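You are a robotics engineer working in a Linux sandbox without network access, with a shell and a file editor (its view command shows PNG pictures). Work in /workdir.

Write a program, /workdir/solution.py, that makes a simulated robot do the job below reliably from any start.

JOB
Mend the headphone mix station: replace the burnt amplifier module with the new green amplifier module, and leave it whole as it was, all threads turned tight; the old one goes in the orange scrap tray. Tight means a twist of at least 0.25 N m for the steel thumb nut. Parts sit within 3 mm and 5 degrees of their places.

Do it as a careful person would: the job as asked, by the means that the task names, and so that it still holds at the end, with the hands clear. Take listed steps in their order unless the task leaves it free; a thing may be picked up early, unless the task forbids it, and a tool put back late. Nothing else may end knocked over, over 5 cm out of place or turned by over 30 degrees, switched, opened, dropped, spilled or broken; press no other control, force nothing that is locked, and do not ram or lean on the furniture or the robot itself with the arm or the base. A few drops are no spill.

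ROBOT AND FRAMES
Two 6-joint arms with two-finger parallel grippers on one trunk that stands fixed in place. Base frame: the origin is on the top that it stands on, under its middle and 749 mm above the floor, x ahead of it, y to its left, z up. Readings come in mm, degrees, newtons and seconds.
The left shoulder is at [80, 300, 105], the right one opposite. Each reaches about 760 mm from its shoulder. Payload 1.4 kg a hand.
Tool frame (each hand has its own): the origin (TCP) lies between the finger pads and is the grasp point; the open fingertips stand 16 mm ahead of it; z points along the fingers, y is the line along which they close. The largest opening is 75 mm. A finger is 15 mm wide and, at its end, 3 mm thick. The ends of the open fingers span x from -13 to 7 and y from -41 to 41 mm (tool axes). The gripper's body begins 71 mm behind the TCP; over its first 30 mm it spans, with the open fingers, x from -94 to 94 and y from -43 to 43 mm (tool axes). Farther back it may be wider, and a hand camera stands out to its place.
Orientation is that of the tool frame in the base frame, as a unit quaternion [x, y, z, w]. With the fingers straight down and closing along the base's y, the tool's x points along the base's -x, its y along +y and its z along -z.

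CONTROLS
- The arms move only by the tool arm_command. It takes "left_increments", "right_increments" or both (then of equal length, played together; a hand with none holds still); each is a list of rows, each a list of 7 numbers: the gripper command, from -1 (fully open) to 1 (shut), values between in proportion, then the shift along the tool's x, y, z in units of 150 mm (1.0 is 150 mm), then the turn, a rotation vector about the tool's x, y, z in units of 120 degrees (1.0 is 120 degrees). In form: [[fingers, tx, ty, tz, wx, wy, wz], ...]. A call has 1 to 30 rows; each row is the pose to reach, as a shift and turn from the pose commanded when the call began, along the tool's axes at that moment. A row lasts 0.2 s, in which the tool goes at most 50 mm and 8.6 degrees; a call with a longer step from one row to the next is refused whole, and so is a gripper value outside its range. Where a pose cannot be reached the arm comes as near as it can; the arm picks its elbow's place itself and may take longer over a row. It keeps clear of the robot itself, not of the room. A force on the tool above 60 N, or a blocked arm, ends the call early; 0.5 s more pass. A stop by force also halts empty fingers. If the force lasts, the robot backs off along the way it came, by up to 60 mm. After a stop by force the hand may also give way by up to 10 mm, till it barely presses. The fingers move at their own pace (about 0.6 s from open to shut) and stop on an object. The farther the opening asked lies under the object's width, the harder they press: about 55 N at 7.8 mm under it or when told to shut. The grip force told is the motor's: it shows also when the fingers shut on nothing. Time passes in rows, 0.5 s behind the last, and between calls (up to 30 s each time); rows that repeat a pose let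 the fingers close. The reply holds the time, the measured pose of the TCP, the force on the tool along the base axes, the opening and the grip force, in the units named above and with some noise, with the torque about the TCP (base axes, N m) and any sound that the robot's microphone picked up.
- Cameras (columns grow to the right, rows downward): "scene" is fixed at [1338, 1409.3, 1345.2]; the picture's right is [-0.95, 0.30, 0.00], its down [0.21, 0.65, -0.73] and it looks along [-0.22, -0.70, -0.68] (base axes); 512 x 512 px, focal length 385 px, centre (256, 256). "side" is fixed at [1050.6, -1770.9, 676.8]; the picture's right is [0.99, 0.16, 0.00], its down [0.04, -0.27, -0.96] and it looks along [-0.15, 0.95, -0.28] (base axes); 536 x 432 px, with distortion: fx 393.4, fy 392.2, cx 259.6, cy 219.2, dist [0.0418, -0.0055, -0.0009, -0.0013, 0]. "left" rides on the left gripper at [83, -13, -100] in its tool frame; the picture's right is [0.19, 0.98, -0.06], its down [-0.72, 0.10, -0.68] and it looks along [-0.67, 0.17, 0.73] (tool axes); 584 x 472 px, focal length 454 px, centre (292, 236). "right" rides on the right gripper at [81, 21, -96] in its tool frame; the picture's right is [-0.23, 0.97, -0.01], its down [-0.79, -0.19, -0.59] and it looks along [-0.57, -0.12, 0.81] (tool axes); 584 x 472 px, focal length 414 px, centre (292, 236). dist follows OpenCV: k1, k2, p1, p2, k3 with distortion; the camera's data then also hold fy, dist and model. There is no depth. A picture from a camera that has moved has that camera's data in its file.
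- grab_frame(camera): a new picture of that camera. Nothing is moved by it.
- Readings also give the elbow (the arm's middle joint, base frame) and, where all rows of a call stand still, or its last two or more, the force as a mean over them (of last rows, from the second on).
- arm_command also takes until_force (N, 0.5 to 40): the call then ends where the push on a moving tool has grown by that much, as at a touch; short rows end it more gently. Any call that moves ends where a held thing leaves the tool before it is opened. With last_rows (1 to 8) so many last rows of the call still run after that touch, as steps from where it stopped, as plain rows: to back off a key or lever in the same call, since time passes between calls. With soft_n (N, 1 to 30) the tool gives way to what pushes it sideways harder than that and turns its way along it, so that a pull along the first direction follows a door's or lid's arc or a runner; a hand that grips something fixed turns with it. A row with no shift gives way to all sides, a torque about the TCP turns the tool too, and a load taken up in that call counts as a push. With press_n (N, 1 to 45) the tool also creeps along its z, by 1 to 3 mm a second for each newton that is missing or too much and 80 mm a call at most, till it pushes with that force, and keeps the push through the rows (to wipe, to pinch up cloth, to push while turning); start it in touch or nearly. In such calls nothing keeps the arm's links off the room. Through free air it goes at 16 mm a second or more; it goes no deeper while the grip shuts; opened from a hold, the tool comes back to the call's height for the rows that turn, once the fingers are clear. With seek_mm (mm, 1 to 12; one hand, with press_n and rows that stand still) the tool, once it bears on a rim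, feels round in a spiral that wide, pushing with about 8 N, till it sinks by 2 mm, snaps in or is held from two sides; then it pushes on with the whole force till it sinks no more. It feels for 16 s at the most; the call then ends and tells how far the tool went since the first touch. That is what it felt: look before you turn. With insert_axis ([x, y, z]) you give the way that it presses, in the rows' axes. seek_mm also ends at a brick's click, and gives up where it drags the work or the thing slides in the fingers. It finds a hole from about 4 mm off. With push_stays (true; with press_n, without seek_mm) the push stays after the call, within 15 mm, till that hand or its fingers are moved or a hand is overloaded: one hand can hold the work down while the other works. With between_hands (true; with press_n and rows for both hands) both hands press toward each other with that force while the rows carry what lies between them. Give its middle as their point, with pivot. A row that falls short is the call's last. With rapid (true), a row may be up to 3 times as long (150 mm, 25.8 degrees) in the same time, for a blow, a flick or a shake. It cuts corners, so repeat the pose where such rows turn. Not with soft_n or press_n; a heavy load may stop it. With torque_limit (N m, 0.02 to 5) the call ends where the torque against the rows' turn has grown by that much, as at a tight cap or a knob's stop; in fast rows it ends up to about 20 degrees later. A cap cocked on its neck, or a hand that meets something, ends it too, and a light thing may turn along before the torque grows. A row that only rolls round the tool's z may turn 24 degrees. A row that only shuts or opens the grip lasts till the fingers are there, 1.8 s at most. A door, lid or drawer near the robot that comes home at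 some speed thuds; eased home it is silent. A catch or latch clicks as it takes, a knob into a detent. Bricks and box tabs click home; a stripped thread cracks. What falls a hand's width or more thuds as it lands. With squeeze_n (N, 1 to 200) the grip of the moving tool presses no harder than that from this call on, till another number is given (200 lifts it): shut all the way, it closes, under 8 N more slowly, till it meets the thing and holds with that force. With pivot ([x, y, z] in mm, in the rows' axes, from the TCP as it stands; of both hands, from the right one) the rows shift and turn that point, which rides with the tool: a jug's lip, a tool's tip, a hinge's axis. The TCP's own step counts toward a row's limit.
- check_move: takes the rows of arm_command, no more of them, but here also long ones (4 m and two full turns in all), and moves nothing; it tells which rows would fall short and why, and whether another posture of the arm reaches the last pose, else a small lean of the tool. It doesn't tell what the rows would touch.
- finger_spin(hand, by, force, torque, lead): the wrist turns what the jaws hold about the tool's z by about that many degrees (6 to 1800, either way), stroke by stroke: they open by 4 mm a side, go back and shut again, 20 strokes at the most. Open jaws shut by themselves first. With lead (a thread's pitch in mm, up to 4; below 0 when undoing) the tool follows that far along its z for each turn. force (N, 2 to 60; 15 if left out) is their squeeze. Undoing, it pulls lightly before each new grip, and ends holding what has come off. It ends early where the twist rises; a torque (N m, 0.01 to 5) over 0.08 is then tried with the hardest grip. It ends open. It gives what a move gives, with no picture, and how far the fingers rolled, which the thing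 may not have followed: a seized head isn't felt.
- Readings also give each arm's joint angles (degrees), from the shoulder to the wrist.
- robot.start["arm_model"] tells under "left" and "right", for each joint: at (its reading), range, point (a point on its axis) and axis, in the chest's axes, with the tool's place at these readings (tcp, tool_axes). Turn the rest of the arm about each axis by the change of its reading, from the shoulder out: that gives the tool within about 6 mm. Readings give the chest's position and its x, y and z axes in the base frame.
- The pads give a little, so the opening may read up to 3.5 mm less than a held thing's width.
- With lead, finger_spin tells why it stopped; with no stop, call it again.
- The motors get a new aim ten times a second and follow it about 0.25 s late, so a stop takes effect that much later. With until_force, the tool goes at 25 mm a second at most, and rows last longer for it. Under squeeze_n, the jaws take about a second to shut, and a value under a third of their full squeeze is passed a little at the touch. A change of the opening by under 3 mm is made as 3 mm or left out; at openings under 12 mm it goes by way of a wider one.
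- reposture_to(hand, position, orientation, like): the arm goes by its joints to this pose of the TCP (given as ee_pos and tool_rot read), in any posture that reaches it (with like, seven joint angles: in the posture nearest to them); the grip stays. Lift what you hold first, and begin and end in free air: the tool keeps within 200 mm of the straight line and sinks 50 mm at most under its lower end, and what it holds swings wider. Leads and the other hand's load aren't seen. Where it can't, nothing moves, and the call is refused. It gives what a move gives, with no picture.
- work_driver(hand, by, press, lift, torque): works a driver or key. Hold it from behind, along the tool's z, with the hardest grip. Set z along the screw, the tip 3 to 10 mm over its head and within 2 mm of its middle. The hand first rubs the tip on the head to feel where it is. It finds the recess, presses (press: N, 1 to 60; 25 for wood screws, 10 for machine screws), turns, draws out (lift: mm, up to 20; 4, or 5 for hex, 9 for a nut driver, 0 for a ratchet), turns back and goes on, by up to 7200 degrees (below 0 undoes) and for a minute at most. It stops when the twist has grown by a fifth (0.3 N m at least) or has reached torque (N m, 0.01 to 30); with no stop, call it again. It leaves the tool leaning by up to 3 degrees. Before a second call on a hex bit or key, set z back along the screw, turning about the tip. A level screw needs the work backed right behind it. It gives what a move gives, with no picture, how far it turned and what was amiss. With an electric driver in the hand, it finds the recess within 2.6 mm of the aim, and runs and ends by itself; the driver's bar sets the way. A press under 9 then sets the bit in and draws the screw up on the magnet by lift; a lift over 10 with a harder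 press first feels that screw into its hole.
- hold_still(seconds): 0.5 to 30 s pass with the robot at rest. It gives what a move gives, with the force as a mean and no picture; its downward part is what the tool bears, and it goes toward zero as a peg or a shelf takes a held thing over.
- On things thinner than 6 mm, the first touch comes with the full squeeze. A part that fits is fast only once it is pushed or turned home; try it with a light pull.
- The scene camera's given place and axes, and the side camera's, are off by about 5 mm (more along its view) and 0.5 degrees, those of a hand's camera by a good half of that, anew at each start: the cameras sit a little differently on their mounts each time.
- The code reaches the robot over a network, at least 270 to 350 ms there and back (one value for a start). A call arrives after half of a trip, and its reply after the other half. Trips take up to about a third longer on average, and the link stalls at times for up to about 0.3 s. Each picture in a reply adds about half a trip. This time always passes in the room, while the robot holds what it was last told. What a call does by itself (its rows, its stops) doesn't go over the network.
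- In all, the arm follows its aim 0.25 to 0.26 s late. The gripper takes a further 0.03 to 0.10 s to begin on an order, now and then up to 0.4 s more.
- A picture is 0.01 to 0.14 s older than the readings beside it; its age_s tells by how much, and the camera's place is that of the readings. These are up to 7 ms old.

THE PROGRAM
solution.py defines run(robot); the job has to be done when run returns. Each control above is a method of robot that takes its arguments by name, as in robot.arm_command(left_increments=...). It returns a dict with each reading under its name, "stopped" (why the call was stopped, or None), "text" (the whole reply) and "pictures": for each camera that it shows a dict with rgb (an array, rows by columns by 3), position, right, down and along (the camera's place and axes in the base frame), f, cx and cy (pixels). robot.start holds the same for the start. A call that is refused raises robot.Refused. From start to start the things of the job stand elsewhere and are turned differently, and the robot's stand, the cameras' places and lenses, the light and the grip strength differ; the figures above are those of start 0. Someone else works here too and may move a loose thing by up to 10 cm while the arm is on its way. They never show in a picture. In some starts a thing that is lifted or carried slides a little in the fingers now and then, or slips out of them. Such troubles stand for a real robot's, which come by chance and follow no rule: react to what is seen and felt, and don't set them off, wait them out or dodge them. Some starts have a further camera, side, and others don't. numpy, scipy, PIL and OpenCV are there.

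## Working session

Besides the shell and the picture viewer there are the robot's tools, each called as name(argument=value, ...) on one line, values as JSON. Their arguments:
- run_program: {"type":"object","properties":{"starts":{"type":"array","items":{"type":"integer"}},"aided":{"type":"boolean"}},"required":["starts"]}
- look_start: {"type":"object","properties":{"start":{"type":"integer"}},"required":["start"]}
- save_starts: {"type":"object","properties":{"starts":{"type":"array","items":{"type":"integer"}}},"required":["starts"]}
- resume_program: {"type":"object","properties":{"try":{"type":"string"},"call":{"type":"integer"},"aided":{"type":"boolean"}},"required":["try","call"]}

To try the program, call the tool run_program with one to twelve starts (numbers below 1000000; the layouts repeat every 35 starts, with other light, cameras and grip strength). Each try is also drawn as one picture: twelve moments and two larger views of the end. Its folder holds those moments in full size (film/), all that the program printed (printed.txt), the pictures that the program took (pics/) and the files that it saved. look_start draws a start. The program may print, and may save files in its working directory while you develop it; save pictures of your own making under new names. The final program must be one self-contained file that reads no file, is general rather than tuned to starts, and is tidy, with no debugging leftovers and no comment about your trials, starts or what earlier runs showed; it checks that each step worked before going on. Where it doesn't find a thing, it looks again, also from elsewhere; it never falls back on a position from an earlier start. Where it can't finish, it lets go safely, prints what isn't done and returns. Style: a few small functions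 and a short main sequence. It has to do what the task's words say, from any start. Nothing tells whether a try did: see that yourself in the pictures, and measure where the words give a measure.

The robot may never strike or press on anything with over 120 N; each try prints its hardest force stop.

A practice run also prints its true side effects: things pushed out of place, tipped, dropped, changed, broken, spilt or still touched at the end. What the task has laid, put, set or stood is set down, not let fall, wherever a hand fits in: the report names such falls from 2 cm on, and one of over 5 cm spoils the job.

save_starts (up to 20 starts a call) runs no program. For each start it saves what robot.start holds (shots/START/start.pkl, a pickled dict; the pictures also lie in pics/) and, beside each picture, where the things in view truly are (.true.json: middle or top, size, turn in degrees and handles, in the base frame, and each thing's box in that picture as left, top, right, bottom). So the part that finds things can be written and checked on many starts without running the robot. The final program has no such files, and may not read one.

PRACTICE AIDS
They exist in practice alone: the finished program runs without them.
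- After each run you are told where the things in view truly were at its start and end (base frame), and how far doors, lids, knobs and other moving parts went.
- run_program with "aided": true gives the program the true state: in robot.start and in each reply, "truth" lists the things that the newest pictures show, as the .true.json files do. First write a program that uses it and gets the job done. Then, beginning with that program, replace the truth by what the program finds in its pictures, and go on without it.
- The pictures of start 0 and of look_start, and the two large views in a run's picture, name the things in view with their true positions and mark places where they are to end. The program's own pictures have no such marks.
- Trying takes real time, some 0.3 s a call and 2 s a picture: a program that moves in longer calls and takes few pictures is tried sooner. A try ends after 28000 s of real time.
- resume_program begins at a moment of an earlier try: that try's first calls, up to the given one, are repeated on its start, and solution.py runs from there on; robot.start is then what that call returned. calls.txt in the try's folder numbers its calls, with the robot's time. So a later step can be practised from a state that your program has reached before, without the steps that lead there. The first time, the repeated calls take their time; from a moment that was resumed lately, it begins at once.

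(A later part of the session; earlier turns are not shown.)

```bash
cd /workdir && cat src/f_bench.py src/g_seeing.py
```

```text
# ------------------------------------------------------------------ the bench

REST = {"left": np.array([15, -30, 110, 70, 0, 0.]), "right": np.array([-15, -30, 110, 70, 0, 0.])}
TRUNK = [((-50, -50, -30), (50, 50, 110)), ((-72, -16, 0), (12, 16, 800))]
UNEXPLORED = [((120, -900, -50), (900, 900, 75)), ((-900, -900, -50), (900, -420, 75)), ((-900, 420, -50), (900, 900, 75))]
BOUNDS = [((510, -900, 0), (900, 900, 900)), ((-900, -900, 0), (-210, 900, 900))]


def boxes_at(T, solids):
    return [(T @ shift(*np.add(low, high) / 2), np.subtract(high, low) / 2) for low, high in solids]


class Bench:
    """What is known of the table and the things on it, and the arms' ways among them."""

    def __init__(self, robot):
        self.calibration = Calibration()
        self.arms = left, right = [Arm(robot, side, self.calibration) for side in SHOULDER]
        left.other, right.other = right, left
        self.knobs = [Knob(name + " knob", colour, shift(x, y, 1)) for (name, colour), (x, y, _) in zip(KNOB_COLOURS.items(), SHAFTS)]
        self.nuts = [Nut(name + " thumb nut", (45, 45, 50), shift(*at)) for name, at in zip(("left", "right"), STUDS)]
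        self.old, self.new = Module("burnt module", (50, 35, 18), True), Module("new module", (30, 130, 55), False)
        self.case, self.plate, self.tray = Case(), Plate(), Tray("scrap tray", (205, 105, 40), seated=False)
        self.plate.fittings = self.knobs + self.nuts
        self.small = [self.old, self.new, *self.plate.fittings]
        self.parts = [self.case, self.plate, self.tray, *self.small]
        self.explored = False
        self.top, self.bare = np.zeros((2, *CHART.shape[:2]), bool)  # where the table is, and where it is bare
        self.reserved = np.zeros_like(self.bare)  # kept free for the faceplate
        self.caution = 0  # grows when the robot's own guard objects to a move
        self.random = np.random.default_rng(0)

    @property
    def station(self):
        return self.calibration.station

    @property
    def table(self):
        return self.station[2, 3] - PLATE_TOP if self.explored else -5

    def hand_with(self, part):
        return next((arm for arm in self.arms if arm.part is part), None)

    def where(self, part):
        if part.seated:
            return self.station @ part.home @ shift(z=part.rise)
        arm = self.hand_with(part)
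        return arm.tool @ inv(arm.grasp) if arm else part.T

    def lose(self, part):
        """Notes that a part has come loose somewhere below where it was."""
        part.T, part.seated, part.astray = self.where(part), False, True
        part.T[2, 3] = self.table
        if arm := self.hand_with(part):
            arm.part = None

    def footprint(self, part, T=None):
        cells = (apply(self.where(part) if T is None else T, part.corners) - CHART[0, 0])[:, :2] / CELL
        return cv2.fillConvexPoly(np.zeros(self.bare.shape, np.uint8), cv2.convexHull(np.int32(cells.round())), 1) > 0

    def standing(self):
        """The parts that lie or sit at a known place, in the open."""
        inside = [self.case, self.old, self.new] * self.plate.seated
        return [part for part in self.parts * self.explored
                if not self.hand_with(part) and (part not in inside if part.seated else part.T is not None)]

    def boxes(self, skip=None):
        boxes = boxes_at(SAME, TRUNK + (UNEXPLORED + BOUNDS) * (not self.explored))
        boxes += boxes_at(self.station, [((-110, -65, -43), (110, 65, -3))] + Case.PINS) * (self.explored and self.plate.seated)
        return boxes + [box for part in self.standing() if part is not skip for box in boxes_at(self.where(part), part.solids)]

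    def gap(self, arm, q, width=None, skip=None, floor=None, other=None):
        """The arm's clearance from the things, and from the other arm in this posture; for one posture or many."""
        centres, radii = spheres(arm, q, width)
        gaps = [gap_to_itself(centres, radii)]
        centres, radii = centres[..., :-2, :], radii[:-2]
        gaps += [gap_to_boxes(centres, radii, self.boxes(skip)), (centres[..., 2] - radii).min(-1) - (self.table if floor is None else floor)]
        if other is not None:
            gaps += [gap_to_spheres(centres, radii, *spheres(arm.other, other)) - 4, self.guard(arm, q, width, other)]
        return np.nan_to_num(np.min(gaps, 0), nan=-99)

    def guard(self, arm, q, width, other):
        """The arm's clearance from the rest of the robot, as the robot's own guard sees it."""
        (centres, radii), others = (sparse(*spheres(*args, true=False)) for args in ((arm, q, width), (arm.other, other)))
        trunk = gap_to_boxes(centres, radii, boxes_at(SAME, TRUNK))
        return np.min([gap_to_itself(centres, radii) + 6, trunk, gap_to_spheres(centres, radii, *others)], 0) - self.caution

    def route(self, arm, goal, margin):
        """Waypoints of a clear way to a posture, from two random trees that grow together; or None."""
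        ends, gap = np.array([arm.q, goal]), functools.partial(self.gap, arm, other=arm.other.q)
        end_gaps, least_slack = gap(ends), min(slack(ends).min() - .1, 1)

        def advance(a, b):
            q = np.linspace(a, b, int(np.abs(b - a).max() / 1.5) + 2)
            wanted = np.minimum((end_gaps - 1.5 + .35 * np.abs(q[:, None] - ends).max(-1)).min(-1), margin)
            for k in range(0, len(q), 16):
                bad = (gap(q[k:k + 16]) < wanted[k:k + 16]) | (slack(q[k:k + 16]) < least_slack)
                if bad.any():
                    return q[max(k + bad.argmax() - 3, 0)]
            return b

        def grow(tree, aim):
            branch = tree[norm((np.array([path[-1] for path in tree]) - aim) * (1, 1, 1, .6, .5, .3)).argmin()]
            tree.append(branch + [advance(branch[-1], aim)])
            return tree[-1]

        trees = [[[end]] for end in ends]
        for k in range(200):
            aim = trees[k % 2][-1 if k % 3 else self.random.integers(len(trees[k % 2]))][-1]
            if k:
                aims = aim + self.random.normal((0, -2, 0, 0, 0, 0), 4 + k % 5 * min(k, 4), (24, 6))
                aim = aims[np.argmax(np.minimum(gap(aims), 90) - 99 * (slack(aims) < 2))]
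            first = grow(trees[k % 2], aim)
            second = grow(trees[1 - k % 2], first[-1])
            if np.array_equal(first[-1], second[-1]):
                path = (first + second[-2::-1])[::1 - k % 2 * 2]
                for _ in range(30 * (k > 0)):
                    i, pull = self.random.integers(1, len(path) - 1), self.random.choice([.3, .6, 1])
                    q = path[i] + pull * ((path[i - 1] + path[i + 1]) / 2 - path[i])
                    if all(np.array_equal(advance(path[j], q), q) for j in (i - 1, i + 1)):
                        path[i:i + 1] = [] if pull == 1 and len(path) > 3 else [q]
                return path[1:]

    def travel(self, arm, goal):
        for margin in (25, 35, 25, 14) * int(self.gap(arm, goal, other=arm.other.q) > -1):
            with contextlib.suppress(OutOfReach):
                if waypoints := self.route(arm, goal, margin):
                    return arm.follow(waypoints)
            if self.guard(arm, arm.q, None, arm.other.q) < 20 or slack(arm.command) < 0:
                self.back_away(arm)
        raise OutOfReach(f"the {arm.side} arm finds no clear way")

    def back_away(self, arm):
        """Takes a short step that widens the arm's clearance."""
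        steps = self.random.normal(0, 1.5, (200, 6))
        merit = sum(self.gap(arm, arm.q + share * steps, other=arm.other.q) for share in (.3, .6, 1))
        with contextlib.suppress(OutOfReach):
            arm.send([arm.q + arm.sag(arm.q) + steps[np.argmax(merit + 20 * np.minimum(slack(arm.q + steps), 1))]])

    def rest(self, arm):
        if np.abs(arm.q - REST[arm.side]).max() > 5:
            self.travel(arm, REST[arm.side])

    def go(self, arm, T):
        """Brings the tool to a pose, with the other arm out of the way."""
        self.rest(arm.other)
        self.travel(arm, arm.joints(T))

    def ease(self, arm, part, T, grasp, lenience=0, rise=None):
        """How comfortably the arm grasps the part at T and rises from there, for many poses or grasps; -99 if not at all."""
        low, high = (arm.joints(shift(z=z) @ T @ grasp).reshape(-1, 6) for z in (0, rise or part.hover))
        room = np.minimum(slack(low), slack(high)) - 3 + lenience
        ok = np.flatnonzero(room > 0)
        floor = apply(T.reshape(-1, 4, 4)[0], part.corners)[:, 2].min()
        gap, guard = np.full((2, len(low)), -99.)
        gap[ok] = np.minimum(*(self.gap(arm, q[ok], part.opening, part, floor) for q in (low, high))) + lenience
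        guard[ok] = np.minimum(*(self.guard(arm, q[ok], part.opening, REST[arm.other.side]) for q in (low, high))) + lenience - 6
        return np.where((gap > 0) & (guard > 8), np.minimum(room, 12) + np.minimum(gap, 4) + np.minimum(guard, 30) / 3, -99)


# ------------------------------------------------------------------ finding things

WITHIN_REACH = np.array([(x, y, 0) for x in range(-80, 520, 40) for y in range(-660, 661, 40)
                         if (x > 100 or abs(y) > 420) and np.hypot(x - 60, abs(y) - 300) < (540 if abs(y) < 420 else 390)])
STATION_HEIGHTS = PLATE_TOP + np.arange(-40, 41, 20)  # as an arm sees them before it is calibrated


def best_of(matches):
    return max(matches, key=lambda match: match.worth, default=Match(None))


def best_slide(view, part, guesses, reach):
    return max((view.slide(part.edges, T, reach) for T in guesses), key=lambda found: found[0])[1]


def viewpoint(bench, arm, points, wanted, distance, others, visited=()):
    """A new posture, clear of the other arm's, from which the camera shows much that is wanted, and how well it shows each point."""
    q = bench.random.uniform((-130, -45, 35, 0, -55, -110), (130, 60, 160, 82, 55, 110), (30000, 6))
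    tools = bench.calibration.tool(arm.side, q)
    cameras = tools @ arm.mount
    ok = (cameras[:, 2, 2] < -.62) & (cameras[:, 2, 3] < 1.25 * distance) & (tools[:, 2, 3] > bench.table + 55)
    ok = np.flatnonzero(ok & (gap_to_boxes(tools[:, None, :3, 3], 55, bench.boxes()) > 0))[:3000]
    q, cameras = q[ok], cameras[ok]
    rays = np.float32(points) - np.float32(cameras[:, None, :3, 3])
    view = arm.view(arm.robot.start["pictures"][arm.side])
    room = cv2.distanceTransform(np.pad(1 - view.covered[1:-1, 1:-1], 1), cv2.DIST_L2, 3)
    in_view = np.clip(sample(room, view.pixel(rays @ np.float32(cameras[:, :3, :3]))) / 30 - .5, 0, 1)
    shown = in_view * (rays[..., 2] < -.6 * norm(rays)) * np.minimum(distance / norm(rays), 1) ** 4
    merit = shown @ wanted / (1 + np.abs(q - arm.q).max(1) / 400)
    for camera in visited:
        merit *= np.clip(norm((cameras - camera)[:, :3, 3]) / 80, .3, 1)
    for batch in np.array_split(np.argsort(-merit), 50):
        for k in batch[np.min([bench.gap(arm, q[batch], other=other) for other in others], 0) > 35]:
            return merit[k], arm, q[k], shown[k]
    return 0, arm, arm.q, 0


def look_around(bench, points, count, distance, arms=(), wanted=1.0):
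    """Takes pictures, each from where it shows most of the points that are still unseen."""
    wanted, visited = wanted * np.ones(len(points)), []
    for _ in range(count):
        options = [viewpoint(bench, arm, points, wanted, distance, [REST[arm.other.side]], visited) for arm in arms or bench.arms]
        _, arm, q, shown = max(options, key=lambda option: option[0])
        wanted *= 1 - .85 * shown
        with contextlib.suppress(OutOfReach):
            bench.rest(arm.other)
            bench.travel(arm, q)
        visited.append(bench.calibration.tool(arm.side, q) @ arm.mount)
        yield arm, arm.look()


def on_seat(bench, part, T):
    off = apply(inv(bench.station @ part.home), T[:3, 3])
    return norm(off[:2]) < 5 and abs(off[2]) < part.entry + 3 and tilt_of(T) < 12


def can_rest(bench, part, T):
    """Whether a small part can lie like that: on something, and not within anything."""
    middle = apply(T, part.patch[0])
    on_case = np.all(np.abs(apply(inv(bench.station), middle)[:2]) < (110, 65))
    free = gap_to_boxes(middle[None], 5, bench.boxes(part)) > 0 or on_seat(bench, part, T)
    return free and -3 < middle[2] - bench.table < 38 + PLATE_TOP * on_case


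def refit(bench, view, part, T, spins=(0,)):
    """Fits a loose part near T, trying it spun about its own axis; a small part has to show its colour, too."""
    sigma = [10, 10, 10, part.slant, part.slant, 10] if tilt_of(T) < 10 else [10] * 6
    match = view.fit(part.edges, T, sigma, (8, 5, 4, 3, 3))
    match = best_of([match] + [view.fit(part.edges, match.T @ turn(2, spin), sigma, (4, 3, 3)) for spin in spins])
    middle, radius = part.patch
    colour = view.colour_at(apply(match.T, middle + grid(*[(-.45, 0, .45)] * 3).T * radius))
    return match if part not in bench.small or likeness(colour, part.colour) > .3 and can_rest(bench, part, match.T) else Match(T)


def detect(bench, view, part, heights, region=True):
    """The best match for a part that lies at one of these heights over the table, in a region of the chart."""
    (middle, radius), matches = part.patch, []
    for height in heights:
        for place in view.patches(part.colour, radius, bench.table + height + middle[2], 1 + 3 // len(heights), region):
            reach = .8 * radius * view.f / norm(place - view.camera[:3, 3]) + 6
            for lie in part.lies:
                guesses = level(*place, np.arange(0, 360, 10)) @ lie @ inv(shift(*middle))
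                matches.append(refit(bench, view, part, best_slide(view, part, guesses, reach)))
    matches.sort(key=lambda match: match.worth)
    return best_of(refit(bench, view, part, match.T, part.spins) for match in matches[-5:])


def track(bench, view, part, T):
    """The best match for a part that lies much as at T."""
    guesses = [shift(*k * (view.camera - T)[:3, 3]) @ T for k in (0, -.08, .08)]
    return best_of(refit(bench, view, part, view.slide(part.edges, guess, 45)[1], part.spins) for guess in guesses)


def detect_near(bench, view, part, T):
    """The best match for a part that lies near T, on whichever face."""
    middle = apply(T, part.patch[0])
    return detect(bench, view, part, [middle[2] - part.patch[0][2] - bench.table], norm((CHART - middle)[..., :2]) < 30)


def locate(bench, view, part):
    """Refines the pose of a loose part; tells whether it is still about where it was."""
    match = track(bench, view, part, part.T)
    if match.share < .8 or tilt_of(match.T) > 30:
        fresh = detect_near(bench, view, part, part.T)
        match = fresh if fresh.worth > match.worth + .6 else match
    if match.worth > 1.3:
        part.T = match.T
    return match.worth > 1.3


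def agree(bench, part, a, b):
    """Whether two matches are good, and show the same."""
    near = norm(apply(a.T, part.patch[0]) - apply(b.T, part.patch[0])) < 6 + .4 * part.patch[1] and tilt_of(inv(a.T) @ b.T) < 20
    return near and min(a.worth, b.worth) > 1.1 and a.share + b.share > 1.5 - .025 * bench.caution


def confirm(bench, part, T):
    """Tells whether two close looks from different sides show a loose part near T, and notes how it lies."""
    views, guesses = [], []
    for _, view in look_around(bench, apply(T, part.corners), 4, 190):
        views.append(view)
        guesses += [match.T for match in (track(bench, view, part, T), detect_near(bench, view, part, T)) if match.worth > 1.1]
        pairs = [pair for guess in guesses for pair in itertools.combinations([track(bench, view, part, guess) for view in views], 2)
                 if agree(bench, part, *pair)]
        if pairs:
            part.T, part.astray = best_of(max(pairs, key=lambda pair: pair[0].worth + pair[1].worth)).T, False
        if pairs or len(guesses) < 2 * len(views) - 3:
            break
    return bool(pairs)


def search(bench, part, around, views=()):
    """Searches these pictures for a loose part, and then new ones, first around a place and then farther off."""
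    points = WITHIN_REACH + (0, 0, bench.table)
    further = look_around(bench, points, 16, 330, wanted=.01 + np.exp(-norm((points - around[:3, 3])[:, :2]) / 70))
    levels = [(4, room_in(~bench.top) < 80), (PLATE_TOP + BOARD * (not bench.plate.seated), bench.footprint(bench.case))]
    matches, wrong = [], []
    for count, batch in enumerate(itertools.chain([views], ([view] for _, view in further))):
        matches += [detect(bench, view, part, [height], region) for view in batch for height, region in levels]
        match = best_of(match for match in matches if match.worth > max(2.5 - .2 * count, 1.2)
                        and all(norm((match.T - other.T)[:3, 3]) > 25 or match.worth > other.worth + .3 for other in wrong))
        if match.T is not None:
            if confirm(bench, part, match.T):
                return
            wrong.append(match)
    raise Trouble(f"the {part.name} is nowhere to be seen")


def find(bench, part):
    """Looks at a loose part from near by, and searches if it is not where it was."""
    if not confirm(bench, part, part.T):
        search(bench, part, part.T)
    if part in bench.small and on_seat(bench, part, part.T):
        part.seated, part.rise = True, max((part.T - bench.station @ part.home)[2, 3] - 1, 0)
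        raise Trouble(f"the {part.name} is on its seat")


def sight(bench, arm, view):
    """Finds the station in a picture, which refines its pose and the arm's calibration; gives the match or None."""
    top = bench.plate if bench.plate.seated else bench.case
    for reach, depths, rolls in ((21, [0], [0]), (120, (-15, 0, 15), (-5, 0, 5)), (0, [], [])):
        if reach:
            T = best_slide(view, top, view.camera @ level(0, 0, *grid(depths, rolls)) @ inv(view.camera) @ bench.station, reach)
        elif (T := detect(bench, view, top, STATION_HEIGHTS).T) is None:
            break
        match = view.fit(top.edges, T, [10, 10, 10, 5, 5, 5], (12, 8, 6, 4, 3, 3))
        if match.share > .55 and match.count > 60:
            bench.calibration.update(arm.side, arm.q, match)
            return match


def check_hand(arm, view, fresh=False):
    """Sees how the held part sits in the fingers, and assumes no more slip than the picture calls for."""
    if not arm.holds:
        raise Trouble(f"the {arm.part.name} is not in the fingers")
    expected, (depths, angles) = arm.tool @ inv(arm.grasp), grid((-6, 0, 6, 12), range(-16, 17, 8))
    slid = best_slide(view, arm.part, arm.tool @ shift(z=depths) @ turn(1, angles) @ inv(arm.grasp), 30)
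    options = [(expected, [.01] * 6), (expected, [1.5, 1, .8, 1.5, 1.5, 3]), (slid, [9, 3, 9, 6, 12, 18])][fresh:]
    matches = [view.fit(arm.part.edges, T, sigma, (6, 4, 3, 3), expected, arm.grasp) for T, sigma in options]
    match = next(match for match in matches if match.share >= max(other.share for other in matches) - .07)
    if match.worth > 1:
        arm.grasp = inv(match.T) @ arm.tool
    view.cover(apply(arm.tool @ inv(arm.grasp), arm.part.corners))
    return match


def seat_error(bench, arm, part):
    """How high over its place a mounted part is seen, and how far turned."""
    for _, view in itertools.chain([(arm, arm.look())], look_around(bench, apply(bench.where(part), part.corners), 3, 190, [arm])):
        if station := sight(bench, arm, view):
            seat = station.T @ part.home
            match = best_of(view.fit(part.edges, T, [.15, .15, 9, .3, .3, 20], (5, 4, 3, 3), seat)
                            for T in seat @ level(0, 0, *grid(np.arange(0, part.entry, 2), (-10, 0, 10))))
            if match.worth > 1:
                return log6(inv(seat) @ match.T)[[2, 5]]
    bench.lose(part)
    raise Trouble(f"the {part.name} is not in its place")


def find_station(bench):
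    """Looks from several sides until the station is seen."""
    points = WITHIN_REACH + (0, 0, bench.table + PLATE_TOP)
    wanted = np.exp(-norm(points - bench.station[:3, 3]) / 50)
    if not any(sight(bench, arm, view) for arm, view in look_around(bench, points, 8, 300, wanted=wanted)):
        raise Trouble("the station is nowhere to be seen")


def chart_table(bench, arm, views):
    """Notes where the pictures of one camera show the bare, green table."""
    colours, seen = map(np.array, zip(*[view.chart(bench.table) for view in views]))
    hues = colours[..., 1:]
    near = seen & (norm(CHART - bench.station[:3, 3]) < 320)
    arm.table_hue = np.median(hues[near & (hues[..., 0] < np.median(hues[near][:, 0]))], 0)
    bare = np.uint8(seen & (norm((hues - arm.table_hue) * (1, .6)) < .13))
    bench.bare |= np.any([cv2.morphologyEx(mask, cv2.MORPH_OPEN, np.ones((5, 5))) for mask in bare], 0)
    bench.top = cv2.morphologyEx(np.uint8(bench.bare), cv2.MORPH_CLOSE, np.ones((91, 91)), borderValue=0) + bench.bare > 0


def survey(bench):
    """Finds the station, calibrates both arms on it, and finds the tray, the new module and the bare table."""
    shots, match = {arm: [(arm.q, arm.look())] for arm in bench.arms}, Match(None)
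    for count, (arm, view) in enumerate(look_around(bench, WITHIN_REACH, 24, 480)):
        shots[arm].append((arm.q, view))
        if match.worth < 4:
            match = best_of([match, detect(bench, view, bench.plate, STATION_HEIGHTS)])
        if count > 9 and match.worth > 1:
            break
    else:
        raise Trouble("the station is nowhere to be seen")
    bench.calibration.restart_station(match.T)
    for arm in bench.arms:
        arm.find_camera([view for _, view in shots[arm]])
    for distance, wanted in ((330, 1), (200, 3)):
        for arm in bench.arms:
            views = look_around(bench, apply(bench.station, grid(range(-90, 91, 30), (-40, 0, 40), [0]).T), wanted + 4, distance, [arm])
            if len(list(itertools.islice((view for _, view in views if sight(bench, arm, view)), wanted))) < wanted:
                raise Trouble(f"the {arm.side} camera does not find the station")
        bench.explored = True
    for arm in bench.arms:
        for q, view in shots[arm]:
            view.camera = bench.calibration.tool(arm.side, q) @ arm.mount
        chart_table(bench, arm, [view for _, view in shots[arm]])
    views = [view for arm in bench.arms for _, view in shots[arm]]
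    search(bench, bench.tray, bench.station, views)
    search(bench, bench.new, bench.tray.T, views)
```

```bash
cd /workdir && cat src/h_planning.py src/j_job.py src/d_calibration.py
```

```text
# ------------------------------------------------------------------ planning

WEIGHT, HOLD, PULL = 13, 26, 28  # of the station, the push that holds it down, and the hardest pull
TIGHT = .5  # N m, with a margin for the wrist's friction
FINGERTIPS = (0, 0, TIP)
DIRECT = 200  # the merit of a grasp that need not be changed on the way
PLACES = np.random.default_rng(0).uniform((0, -660, 0), (520, 660, 360), (9000, 3)).T


def goals(bench, part):
    """The poses in which a loose part may end."""
    if part is bench.old:
        return bench.tray.T @ level(0, 0, Tray.floor, range(0, 360, 30))
    return bench.station @ part.home @ turn(2, range(0, 360, 30) if part in bench.nuts else [0])


def fitness(bench, arm, part, grasps, lenience=0):
    """How well the arm brings the part to its goal with each of these grasps; 0 if not at all."""
    ease = np.mean([bench.ease(arm, part, T, grasps, lenience).clip(0) for T in goals(bench, part)], 0)
    return ease * np.clip(1 - tilt_of(grasps @ DOWN) / (part.lean + 2 * lenience), 0, 1)


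def pick_merits(bench, arm, part, T, fit):
    """Merits of the grasps on a part at T: over DIRECT for those that serve at its goal, 0 for those out of reach."""
    grasps = part.grasps()
    ease = bench.ease(arm, part, T, grasps).clip(0) * np.clip(1 - ((T @ grasps)[:, 2, 1] / .45) ** 2, 0, 1)
    return (ease > 0) * (ease + np.where(fit > 0, DIRECT + 4 * np.minimum(ease, fit), 150 - tilt_of(grasps @ DOWN)))


def spots(bench, arm, part, grasp, lie):
    """Poses on the bare table in which the arm can set the part down, the best first."""
    taken = np.any([bench.footprint(other) for other in bench.standing() + [bench.case] if other is not part], 0)
    room = room_in(bench.bare & ~taken & ~(bench.reserved & (part is not bench.plate)))
    poses = level(*PLACES[:2], bench.table - apply(lie, part.corners)[:, 2].min(), PLACES[2]) @ lie
    points = grid(*[np.linspace(low, high, int((high - low) / 25) + 2) for low, high in zip(*part.solids[0])][:2], [0], [1])
    clear = sample(room, (np.swapaxes(poses @ points, 1, 2)[..., :2] - CHART[0, 0, :2]) / CELL).min(1)
    inland = sample(room_in(bench.top | (CHART[..., 0] < 150)), (poses[None, :, :2, 3] - CHART[0, 0, :2]) / CELL)[0]
    way = np.abs(arm.joints(poses @ grasp) - arm.joints(bench.where(part) @ grasp)) @ (.08, .05, .05, .05, .05, .03)
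    merit = np.minimum(clear, 40) / 4 + np.minimum(inland, 160) / 12 - np.nan_to_num(way, nan=99)
    ease = np.zeros(len(poses))
    if (clear > 22).any():
        ease[clear > 22] = bench.ease(arm, part, poses[clear > 22], grasp, 2 * (arm.part is part))
    return poses[ease > 0][np.argsort(-(merit + ease)[ease > 0])]


def plan_spot(bench, arm, part, grasp):
    """Where to set a part down, upright or else on its side, so that it is best taken up again; and the merit of that."""
    fits, best = {hand: fitness(bench, hand, part, part.grasps()) for hand in bench.arms}, (None, 0)
    for tilt in (0, 90, -90)[:len(part.lies)]:
        poses = spots(bench, arm, part, grasp, exp6(np.r_[ANY, tilt * grasp[:3, 1]]))
        for T in (poses[k * k] for k in range(30) if k * k < len(poses)):
            merit = max(pick_merits(bench, hand, part, T, fits[hand]).max() for hand in bench.arms)
            if merit > DIRECT + 3.5 * max(fit.max() for fit in fits.values()):
                return T, merit
            best = max(best, (T, merit), key=lambda option: option[1])
    return best


def plan_pick(bench, part):
    """The arm and grasp that bring a loose part to its goal, or else to a better spot on the way."""
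    grasps = part.grasps()
    options = [(merit + bench.random.normal(0, 2 * bench.caution), merit, arm, grasp) for arm in bench.arms for merit, grasp
               in zip(pick_merits(bench, arm, part, part.T, fitness(bench, arm, part, grasps)), grasps) if merit]
    for _, merit, arm, grasp in sorted(options, key=lambda option: -option[0])[:12]:
        if merit > DIRECT or plan_spot(bench, arm, part, grasp)[1] > merit:
            return arm, grasp
    part.astray = True
    raise Trouble(f"no hand can take the {part.name}")


def plan_lift(bench):
    """The arm and grasp that lift the faceplate, and where they lay it down."""
    plate, grasps = bench.plate, bench.plate.grasps()
    options = [(fit, arm, grasp) for arm in bench.arms for fit, grasp in zip(fitness(bench, arm, plate, grasps), grasps) if fit]
    for _, arm, grasp in sorted(options, key=lambda option: -option[0]):
        T, merit = plan_spot(bench, arm, plate, grasp)
        if merit > DIRECT:
            return arm, grasp, T
    raise Trouble("there is no room for the faceplate")


def plan_turning(bench, nut, arms):
    """The arm that turns a nut farthest in one stroke, the two ends of that stroke, and the yaws at which it can come down."""
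    options, yaws = [], np.arange(0, 720, 5)
    for arm in arms:
        turning, rising = (bench.ease(arm, nut, bench.station @ nut.home, nut.grasp(yaws, 0), rise=rise) for rise in (14, nut.hover))
        for k in range(72):
            span = np.arange(k, k + np.argmin(np.r_[turning[k:k + 43] > 0, 0]))
            if len(span) > 6 and rising[span].max() > 0:
                options.append((len(span) + turning[span].min() / 10, arm, *yaws[span[[0, -1]]], yaws[span[rising[span] > 0]]))
    if not options:
        raise Trouble(f"no hand can turn the {nut.name}")
    return max(options, key=lambda option: option[0])[1:]


def rate_holds(bench, arm, part, plans):
    """Merits, grasps and holding poses for plans: the grasp's stroke, yaw and pitch, then place and angles of the other hand.

    Each want is a measure, the least of it that will do, and how much of it is ample.
    """
    (span, yaw, pitch, x, y, swing, lean, roll), holder = plans.T, arm.other
    if part in bench.nuts:
        pitch, pull, spins = 0 * pitch, 0, np.linspace(0, span, 3)
        wants = [(np.hypot(x - part.home[0, 3], y - part.home[1, 3]), 20, 130), (-np.abs(span - 65), -42, -3)]
    else:
        bearable = [(WEIGHT * edge + HOLD * (edge - s * at)) / (edge - s * part.home[k, 3])
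                    for k, (edge, at) in enumerate(((105, x), (60, y))) for s in (-1, 1)]
        pull, spins, wants = PULL, [0], [(np.min(bearable, 0), 12, 24), (-np.abs(pitch), -110, 0)]
    grasps = part.grasp(yaw - wrap(yaw, part.yaws[1]), pitch)
    holds = level(x, y, TIP + BOARD * (not bench.plate.seated), swing) @ shift(z=-TIP) @ turn(1, -lean) @ level(0, 0, TIP, roll) @ DOWN
    holds[:, 2, 3] += 6.5 * np.abs(holds[:, 2, 0])
    working = [arm.joints(bench.where(part) @ level(0, 0, rise, spin) @ grasps) for spin in spins for rise in (0, part.hover)]
    holding = [holder.joints(shift(z=rise) @ bench.station @ holds) for rise in (6, 32)]
    bend = holder.bend(HOLD, holding[0], FINGERTIPS)
    working, holding = np.array(working + [working[0] + arm.bend(-pull, working[0], ANY, True)]), np.array(holding + [holding[0] + bend])
    real, commanded = ([sparse(*spheres(arm, working, part.width, true)), sparse(*spheres(holder, holding, 0, true))]
                       for true in (True, False))
    apart = [gap_to_spheres(a[i], a_radii, b[j], b_radii) - guard for ((a, a_radii), (b, b_radii)), guard, j in (
        (real, 0, 0), (real, 0, 1), (commanded, 2 + bench.caution, 0), (commanded, 6 + bench.caution, 2)) for i in range(len(a) - (j < 2))]
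    apart += [gap_to_itself(*balls).min(0) + 2 - bench.caution for balls in commanded]
    clear = np.min([bench.gap(holder, holding[0], 0), 100 - np.abs(x), 55 - np.abs(y)], 0)
    wants += [(np.min(apart, 0), 10, 32), (clear, 0, 5), (-np.abs(bend).max(1), -36, -15),
              (slack(np.vstack([working, holding])).min(0), 1, 8), (bench.gap(arm, working[:-1:2], part.opening, part).min(0), -1, 3)]
    merit = 1 - sum(np.clip((ample - value) / (ample - least), 0, None) ** 2 for value, least, ample in wants)
    return np.nan_to_num(merit, nan=-1e9), grasps, holds


def plan_hold(bench, part):
    """The arm and grasp that pull or twist a part, where the other hand holds the station down, and the twist's stroke."""
    options, spread = [], np.array([70, 180, 30, 100, 55, 180, 45, 180])
    for arm in sorted(bench.arms, key=lambda arm: norm(SHOULDER[arm.side] - bench.where(part)[:3, 3])):
        plans = bench.random.uniform(-spread, spread, (1500, 8))
        for step in np.geomspace(.3, .02, 14):
            best = plans[np.argsort(-rate_holds(bench, arm, part, plans)[0])[:40]]
            plans = np.vstack([best, bench.random.normal(np.tile(best, (9, 1)), step * spread)])
        options.append([arm] + [value[0] for value in rate_holds(bench, arm, part, plans[:1])] + [plans[0, 0]])
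        if options[-1][1] > .96:
            break
    arm, merit, *plan = max(options, key=lambda option: option[1])
    if merit < -.5:
        raise Trouble(f"there is no room for both hands at the {part.name}")
    return arm, *plan


# ------------------------------------------------------------------ the job


def recover(bench):
    """Takes all force out of the arms, gets the hands clear and empty, and sees where the station stands."""
    for arm in sorted(bench.arms, key=lambda arm: arm.part is None):
        with contextlib.suppress(Trouble):
            arm.relax()
            if arm.part and arm.part.seated:
                let_go(bench, arm)
            elif arm.part and not arm.holds:
                bench.lose(arm.part)
            if not arm.part and arm.width > 3:
                arm.grip(max(arm.opening, 45))
            if bench.gap(arm, arm.q) < 12:
                arm.rise(25)
    for arm in bench.arms:
        with contextlib.suppress(Trouble):
            if arm.part:
                park(bench, arm)
        if arm.part and not arm.holds:
            bench.lose(arm.part)
    with contextlib.suppress(Trouble):
        if bench.explored:
            find_station(bench)


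def attempt(bench, step, *arguments):
    """Does a step, and again from where things stand if it fails."""
    bench.caution = 0
    for tries_left in range(6, -1, -1):
        try:
            return step(bench, *arguments)
        except Trouble as trouble:
            recover(bench)
            bench.caution += 4 if isinstance(trouble, OutOfReach) else 1
            if not tries_left:
                raise


def prepare(bench):
    survey(bench)
    bench.reserved = room_in(~bench.footprint(bench.plate, plan_lift(bench)[2])) < 20


def steps(bench):
    yield "find the station, the tray and the new module", prepare
    for knob in bench.knobs:
        yield f"take off the {knob.name}", take_off, knob, pull_off
    for nut in bench.nuts:
        yield f"take off the {nut.name}", take_off, nut, unscrew
    yield "take off the faceplate", take_off, bench.plate, lift_plate
    yield "put the burnt module in the scrap tray", scrap, bench.old
    yield "plug in the new module", push_home, bench.new
    yield "put the faceplate back", lay_plate, bench.plate
    for nut in bench.nuts:
        yield f"screw the {nut.name} tight", screw_on, nut
    for knob in bench.knobs:
        yield f"put the {knob.name} back", push_home, knob


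def run(robot):
    bench = Bench(robot)
    to_do = list(steps(bench))
    try:
        while to_do:
            attempt(bench, *to_do[0][1:])
            to_do.pop(0)
        print("The station is mended.")
    except Trouble as trouble:
        print(f"Stopped: {trouble}. Not done: {'; '.join(step[0] for step in to_do)}.")
    for arm in bench.arms * 2:
        with contextlib.suppress(Trouble):
            bench.rest(arm)
# ------------------------------------------------------------------ calibration


class Calibration:
    """Kalman filter over each arm's joint offsets, play and tool error, and the station's pose."""

    ARM_SIGMA = np.r_[1.5, 1.2, 1.5, 2.5, 2, 2.5, [.14] * 6, .8, .6, .8, .3, .3, .6]
    PLACE = {"left": np.arange(18), "right": np.arange(18, 36)}

    def __init__(self):
        self.x = np.zeros(40)
        self.P = np.diag(np.r_[self.ARM_SIGMA, self.ARM_SIGMA, [30.] * 4] ** 2)

    def tool(self, side, q, x=None):
        """The tool's true pose at these joint readings."""
        x = (self.x if x is None else x)[self.PLACE[side]]
        return forward(side, q + x[:6] + x[6:12]) @ exp6(x[12:])

    def joints(self, side, T):
        """The joint readings at which the tool truly has this pose."""
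        x = self.x[self.PLACE[side]]
        return inverse(side, T @ inv(exp6(x[12:]))) - x[:6] - x[6:12]

    @property
    def station(self):
        return level(*self.x[36:])

    def restart_station(self, T):
        """Forgets where the station was; it stands near T."""
        self.x[36:] = *T[:3, 3], yaw_of(T)
        self.P[36:, 36:] += np.eye(4) * 30 ** 2

    def moved(self, side, travel):
        """Joints that turn lose what was known of their play, and the offsets drift with the posture."""
        offsets, play = self.PLACE[side][:6], self.PLACE[side][6:12]
        keep = np.ones(40)
        keep[play] = .5 * np.exp(-np.abs(travel) / 20) + .5 * np.exp(-np.abs(travel) / 1)
        self.x, self.P = self.x * keep, self.P * np.outer(keep, keep)
        self.P[play, play] += (1 - keep[play] ** 2) * self.ARM_SIGMA[6:12] ** 2
        self.P[offsets, offsets] += 1e-4 * np.abs(travel)

    def update(self, side, q, match):
        """Takes in a sighting of the station."""
        in_tool = inv(self.tool(side, q)) @ match.T
        self.moved(side, np.full(6, .3))

        def miss(x):
            return log6(inv(self.tool(side, q, x) @ in_tool) @ level(*x[36:]))
        noise = np.linalg.inv(match.information) + np.diag(np.square([.1, .1, .15, .08, .08, .06]))
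        self.P[36:, 36:] += np.diag(np.square([.15, .15, 0, .04]))
        x, H = self.x, np.zeros((6, 40))
        for first in (True, False):
            error = miss(x)
            for k in np.r_[self.PLACE[side], 36:40]:
                H[:, k] = (miss(x + .01 * np.eye(40)[k]) - error) / .01
            if first and error @ np.linalg.solve(H @ self.P @ H.T + noise, error) > 25:
                self.P[36:, 36:] += np.diag(np.square([norm(error[:2]), norm(error[:2]), 0, error[5]]))
            gain = self.P @ H.T @ np.linalg.inv(H @ self.P @ H.T + noise)
            x = self.x - gain @ (error + H @ (self.x - x))
        self.x, self.P = x, self.P - gain @ H @ self.P
        self.P = (self.P + self.P.T) / 2
```

```bash
cd /workdir && cat src/i_handling.py
```

```text
# ------------------------------------------------------------------ picking up and setting down


def watch(bench, arm, part):
    """Looks at a part that the hand is about to take, which must still be near where it was."""
    before = bench.where(part)
    seen = sight(bench, arm, arm.look()) if part.seated else locate(bench, arm.look(), part)
    if not seen or norm(log6(inv(before) @ bench.where(part))) > 30:
        part.astray = not part.seated
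        raise Trouble(f"the {part.name} is not where it was")


def closing(arm, part, last):
    """Openings through which the fingers close gently on a part."""
    return [w for w in part.width + np.array([4, .5, -3, -6.5]) if last + 3 <= w <= arm.opening - 3] + [last]


def take(bench, arm, part, grasp):
    """Brings the fingers around a part, correcting by sight on the way, and closes them."""
    arm.grip(part.opening)
    bench.go(arm, above(bench.where(part) @ grasp, part.hover))
    watch(bench, arm, part)
    arm.straight(above(bench.where(part) @ grasp, .7 * part.hover))
    arm.settle(above(bench.where(part) @ grasp, .7 * part.hover), 2.5)
    arm.straight(above(bench.where(part) @ grasp, 0 if part.seated else 4))
    watch(bench, arm, part)
    arm.settle(bench.where(part) @ grasp, 1.2)
    arm.grip(*closing(arm, part, 0))
    if not -3.5 < arm.width - part.width < (1.5 if part.seated else 4.5):
        if arm.width < 12 or not part.seated:
            bench.lose(part)
        arm.grip(part.opening)
        raise Trouble(f"the fingers missed the {part.name}")
    arm.part, arm.grasp = part, inv(bench.where(part)) @ arm.tool
    check_hand(arm, arm.look(), fresh=True)


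def let_go(bench, arm):
    part = arm.part
    arm.relax()
    part.T, part.astray, arm.part = bench.where(part), False, None
    arm.grip(part.width + 3, part.opening)
    arm.rise(part.hover)


def set_down(bench, arm, T):
    """Lowers the held part to a pose, and on until something bears it."""
    arm.settle(shift(z=.8 * arm.part.hover) @ T @ arm.grasp, 4)
    for depth in range(6, 30, 5):
        aim = shift(z=-depth - 1.5 * arm.part.weight) @ T @ arm.grasp
        arm.straight(aim, free=False)
        if arm.tool[2, 3] > aim[2, 3] + 3:
            break
    let_go(bench, arm)


def park(bench, arm):
    """Sets the held part down on a spot that is seen to be bare."""
    part = arm.part
    while (T := plan_spot(bench, arm, part, arm.grasp)[0]) is not None:
        bench.go(arm, shift(z=part.hover) @ T @ arm.grasp)
        check_hand(arm, view := arm.look())
        colours, seen = view.chart(bench.table)
        taken = seen & bench.footprint(part, T) & (norm((colours[..., 1:] - arm.table_hue) * (1, .6)) > .2)
        if taken.sum() < 12:
            return set_down(bench, arm, T)
        bench.bare &= ~taken
    raise Trouble(f"there is no room for the {part.name}")


def pick_up(bench, part):
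    """The arm that holds a loose part, after picking it up if need be."""
    if not bench.hand_with(part):
        if part.astray:
            find(bench, part)
        arm, grasp = plan_pick(bench, part)
        take(bench, arm, part, grasp)
        arm.rise(part.hover, free=False)
        check_hand(arm, arm.look())
    return bench.hand_with(part)


def fetch(bench, part):
    """The arm that holds a loose part so that it can bring it to its goal; it may be set down on the way."""
    for _ in range(4):
        arm = pick_up(bench, part)
        if fitness(bench, arm, part, arm.grasp[None], 3).any():
            return arm
        park(bench, arm)
    raise Trouble(f"no hand can bring the {part.name} to its place")


# ------------------------------------------------------------------ taking apart


@contextlib.contextmanager
def pressing(bench, arm, hold, newtons=HOLD):
    """Keeps the shut fingers pressed on a spot of the station."""
    arm.grip(0)
    bench.travel(arm, arm.joints(shift(z=32) @ bench.station @ hold))
    sight(bench, arm, arm.look())
    arm.settle(shift(z=28) @ bench.station @ hold, 2)
    arm.straight(shift(z=-5) @ bench.station @ hold, free=False)
    touch = arm.q
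    if norm((arm.tool - bench.station @ hold)[:3, 3]) > 7 or (reply := arm.push(newtons, touch, FINGERTIPS))["stopped"]:
        raise Trouble("the station cannot be held down")
    yield reply
    arm.push(0, touch, FINGERTIPS)
    arm.rise(32)


def pull_off(bench, part):
    """Pulls a knob or module off, harder and harder, while the other hand holds the station down."""
    arm, grasp, hold, _ = plan_hold(bench, part)
    take(bench, arm, part, grasp)
    with pressing(bench, arm.other, hold):
        seated, start = arm.q, arm.tool
        for newtons in range(7, PULL + 1, 3):
            reply = arm.push(-newtons, seated, recoil_upright=True)
            if not arm.holds or "pop" in reply["text"] or arm.tool[2, 3] - start[2, 3] > 8 + .6 * newtons:
                break
        else:
            raise Trouble(f"the {part.name} does not come off")
        part.seated, part.clicked = not arm.holds, False
        arm.straight(shift(z=part.hover) @ start, free=False)
    check_hand(arm, view := arm.look())
    sight(bench, arm, view)


def lift_plate(bench, plate):
    arm, grasp, _ = plan_lift(bench)
    take(bench, arm, plate, grasp)
    seated, start = arm.q, arm.tool
    for newtons in (5, 9):
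        arm.push(-newtons, seated, recoil_upright=True)
    plate.seated = False
    arm.straight(shift(z=plate.hover) @ start, 8, free=False)
    if arm.tool[2, 3] < start[2, 3] + plate.entry + 4:
        plate.seated = True
        raise Trouble("the faceplate does not come off")
    check_hand(arm, arm.look())


def stroke(bench, arm, nut, start, end, pace, openings, sink=0, **options):
    """Moves the fingers through the openings, then turns about the nut's axis, by pace degrees a row."""
    steps = np.r_[0, .5, np.ones(int(abs(end - start) / pace)), .5]
    yaws = start + (end - start) * np.cumsum(steps) / steps.sum()
    rises = (yaws - start) / 360 * (openings[-1] < nut.width)
    aims = list(arm.aims(arm.joints(bench.where(nut) @ level(0, 0, rises - sink, yaws - yaw_of(arm.grasp @ DOWN)) @ arm.grasp)))
    still = arm.command if openings[-1] < nut.width else arm.q + arm.lag[:, 0]
    nut.rise = np.clip(nut.rise + rises[-1], 0, nut.entry)
    return arm.send([still] * len(openings) + aims, openings + openings[-1:] * len(aims), rapid=True, **options)


def swing_back(bench, arm, nut, start, end):
    """Opens the fingers, turns them back and centres them on the nut again."""
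    arm.grasp = nut.grasp(0, 0)
    stroke(bench, arm, nut, start, end, 23, [arm.opening, nut.opening - 3])
    watch(bench, arm, nut)
    arm.settle(bench.where(nut) @ nut.grasp(end, 0), 1.5)


def comes_off(arm):
    """Tries a light pull on what the hand holds."""
    posture, height = arm.q, arm.tool[2, 3]
    arm.push(-4, posture, recoil_upright=True)
    if arm.tool[2, 3] > height + 2.5:
        arm.push(-7, posture, recoil_upright=True)
    if arm.tool[2, 3] > height + 6:
        return True
    arm.push(0, posture)


def loosen(bench, nut):
    """Breaks a nut loose while the other hand keeps the station from turning along."""
    arm, grasp, hold, span = plan_hold(bench, nut)
    take(bench, arm, nut, grasp)
    with pressing(bench, arm.other, hold):
        stroke(bench, arm, nut, low := yaw_of(grasp @ DOWN), low + span, 4, [0])
    let_go(bench, arm)


def unscrew(bench, nut):
    if nut.rise < .1:
        loosen(bench, nut)
    arm, low, high, entries = plan_turning(bench, nut, bench.arms)
    start, turned = entries[0], 0
    take(bench, arm, nut, nut.grasp(start, 0))
    while turned < 3600:
        stroke(bench, arm, nut, start, high, 14, closing(arm, nut, 19))
        if not arm.holds:
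            bench.lose(nut)
            raise Trouble(f"the {nut.name} has fallen off")
        turned += high - start
        if nut.rise > 2 and comes_off(arm):
            nut.seated = False
            arm.rise(nut.hover - 8)
            return check_hand(arm, arm.look(), fresh=True)
        swing_back(bench, arm, nut, high, start := low)
    raise Trouble(f"the {nut.name} does not come off")


def take_off(bench, part, detach):
    if part.seated:
        detach(bench, part)
    park(bench, pick_up(bench, part))


def scrap(bench, module):
    """Pulls the burnt module, stands it in the tray and sees that it stays there."""
    if bench.tray.astray:
        find(bench, bench.tray)
    if module.seated:
        pull_off(bench, module)
    arm = fetch(bench, module)
    for _ in range(2):
        T = max(goals(bench, module), key=lambda T: bench.ease(arm, module, T, arm.grasp, 3) - arm.miss(T @ arm.grasp) / 20)
        bench.go(arm, shift(z=module.hover) @ T @ arm.grasp)
        watch(bench, arm, bench.tray)
    set_down(bench, arm, T)
    if not locate(bench, arm.look(), module):
        find(bench, module)
    if not in_tray(bench, module):
        raise Trouble(f"the {module.name} is not in the tray")


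def in_tray(bench, part):
    return np.abs(apply(inv(bench.tray.T) @ part.T, part.pinch)).max() < 38


# ------------------------------------------------------------------ putting together


def seat_in_view(bench, arm):
    """Where the seat of the held part lies, by the camera on the same hand."""
    check_hand(arm, view := arm.look())
    if not sight(bench, arm, view):
        raise Trouble("the station is not where it was")
    return bench.station @ arm.part.home


def post_watcher(bench, arm):
    """Puts the other camera where it sees the case, which the held faceplate will hide; gives what to use for seat_in_view."""
    watcher, points = arm.other, apply(bench.station, grid(range(-110, 111, 55), (-65, 0, 65), (0, 25)).T)
    way = np.linspace(arm.q, arm.joints(bench.station @ shift(z=30) @ arm.grasp), 4)
    bench.travel(watcher, viewpoint(bench, watcher, points, np.ones(len(points)), 260, way)[2])
    watcher.relax()
    if not sight(bench, watcher, watcher.look()):
        raise Trouble("the station is not where it was")
    camera = watcher.tool @ watcher.mount

    def seat_from_aside(bench, arm):
        check_hand(arm, arm.look())
        view, held = watcher.look(), bench.where(arm.part)
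        view.camera = camera
        match = view.fit(arm.part.edges, view.slide(arm.part.edges, held, 21)[1], [3, 3, 3, 1, 1, 1], prior=held)
        return held @ inv(match.T) @ bench.station if match.count > 60 else bench.station
    return seat_from_aside


def touch_down(bench, arm, misses, seat_seen=seat_in_view):
    """Lowers the held part onto its seat by sight, after misses a little to one side; gives how far it has left to go."""
    part = arm.part
    aside = part.play * np.sqrt(max(misses - 1, 0)) * np.array([np.cos(2.4 * misses), np.sin(2.4 * misses)])
    for k in range(16):
        seat = seat_seen(bench, arm) @ shift(*aside)
        if norm(apply(arm.grasp, PAD) - part.pinch) > 7.5:
            raise Trouble(f"the {part.name} has slid in the fingers")
        touch = seat @ shift(z=part.entry)
        over = bench.calibration.tool(arm.side, arm.joints(touch @ arm.grasp) - arm.dip(6))
        if arm.miss(over) > 1.8:
            arm.straight(over, 8)
            arm.settle(over, 1.3)
        elif not arm.trim(touch, .15 + .15 * part.play + .02 * k):
            break
    arm.follow([arm.q + arm.dip((bench.where(part) - touch)[2, 3] + 5)], 3, free=False)
    return seat


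def learn_from_miss(bench, arm):
    """A part that rests on the rim of its seat shows how far from the camera it truly is."""
    seat, held = seat_in_view(bench, arm), bench.where(arm.part)
    ray = apply(held, arm.part.pinch) - (arm.tool @ arm.mount)[:3, 3]
    error = arm.part.entry - (held - seat)[2, 3]
    if abs(error) < 2.5 and arm.part is bench.new:
        arm.grasp = inv(shift(*ray * error / ray[2]) @ held) @ arm.tool
    return error


def enter(bench, arm, newtons, seat_seen=seat_in_view):
    """Lowers the held part onto its seat and pushes, until it goes in; gives the arm's posture there."""
    part = arm.part
    bench.travel(arm, arm.joints(bench.station @ part.home @ shift(z=part.hover) @ arm.grasp))
    for misses in range(8):
        seat = touch_down(bench, arm, misses, seat_seen)
        home = arm.joints(shift(z=(seat - bench.where(part))[2, 3]) @ arm.tool)
        part.clicked = snaps(arm, newtons, home)
        if part.clicked or arm.holds and (bench.where(part) - seat)[2, 3] < 3.5:
            part.seated, part.rise = True, 0
            return home
        if seat_seen is seat_in_view:
            learn_from_miss(bench, arm)
        arm.straight(seat @ shift(z=part.entry + 14) @ arm.grasp, free=False)
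    raise Trouble(f"the {part.name} does not go in")


def snaps(arm, newtons, posture):
    """Pushes the held part down, eases off, and tells whether it was heard to snap in."""
    return "snap" in arm.push(newtons, posture)["text"] + arm.push(0, posture)["text"]


def push_home(bench, part):
    """Mounts a knob or module; if it does not snap in from the grip, the fingertips press on its top."""
    if not part.seated:
        arm = fetch(bench, part)
        bench.rest(arm.other)
        home = enter(bench, arm, 22)
        part.clicked = part.clicked or snaps(arm, 34, home)
        let_go(bench, arm)
    upright = part.grasp(np.array(part.yaws), 0)
    arm = min(bench.arms, key=lambda arm: (not fitness(bench, arm, part, upright, 3).any(), arm.miss(bench.where(part) @ upright[0])))
    if not part.clicked:
        bench.rest(arm.other)
        on_top = part.home @ shift(z=part.rise + part.corners[:, 2].max() + TIP - upright[0, 2, 3])
        with pressing(bench, arm, on_top @ upright[fitness(bench, arm, part, upright, 3).argmax()], 46):
            part.rise = 0
    rise, spin = seat_error(bench, arm, part)
    if rise > 2.5 or abs(spin) > 4.5:
        pull_off(bench, part)
        raise Trouble(f"the {part.name} does not sit right")


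def lay_plate(bench, plate):
    arm = fetch(bench, plate)
    enter(bench, arm, 1, post_watcher(bench, arm))
    let_go(bench, arm)
    plate.seated = False
    if not locate(bench, arm.look(), plate) or norm((plate.T - bench.station)[:3, 3] * (.3, .3, 1)) > 3 or tilt_of(plate.T) > 1.8:
        raise Trouble("the faceplate does not sit right")
    plate.seated = True


def start_thread(bench, nut):
    """Sets a nut on its stud and turns it until the thread holds; gives the arm and the ends of its stroke."""
    arm, low, high, entries = plan_turning(bench, nut, [fetch(bench, nut)])
    for misses in range(6):
        arm.grasp = turn(2, entries[-1] - yaw_of(arm.grasp @ DOWN)) @ arm.grasp
        bench.go(arm, bench.station @ nut.home @ shift(z=nut.hover) @ arm.grasp)
        touch_down(bench, arm, misses)
        nut.seated, nut.rise = True, nut.entry
        if high > entries[-1]:
            stroke(bench, arm, nut, entries[-1], high, 10, [0], sink=5)
        stroke(bench, arm, nut, high, low, 10, [0], sink=5)
        if not comes_off(arm):
            return arm, low, high
        nut.seated = False
    raise Trouble(f"the {nut.name} does not catch the thread")


def tighten(bench, nut):
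    """Turns a nut until it resists with a twist of TIGHT, while the other hand keeps the station from turning along."""
    arm, grasp, hold, span = plan_hold(bench, nut)
    low = yaw_of(grasp @ DOWN)
    take(bench, arm, nut, nut.grasp(high := low + span, 0))
    with pressing(bench, arm.other, hold):
        for _ in range(40):
            if "torque" in str(stroke(bench, arm, nut, high, low, 3, closing(arm, nut, 0), torque_limit=TIGHT)["stopped"]):
                break
            swing_back(bench, arm, nut, low, high)
        else:
            raise Trouble(f"the {nut.name} does not get tight")
    let_go(bench, arm)
    nut.rise = max(seat_error(bench, arm, nut)[0] - .5, 0)
    if nut.rise > 1:
        unscrew(bench, nut)
        raise Trouble(f"the {nut.name} jams")


def screw_on(bench, nut):
    """Runs a nut down in long strokes until just short of its seat, and turns it tight."""
    if not nut.seated:
        arm, low, high = start_thread(bench, nut)
        while nut.rise > .2:
            swing_back(bench, arm, nut, low, high)
            end = max(low, high - 360 * (nut.rise - .08))
            if stroke(bench, arm, nut, high, end, 14, closing(arm, nut, 20), torque_limit=.2)["stopped"]:
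                break
        let_go(bench, arm)
    tighten(bench, nut)
```

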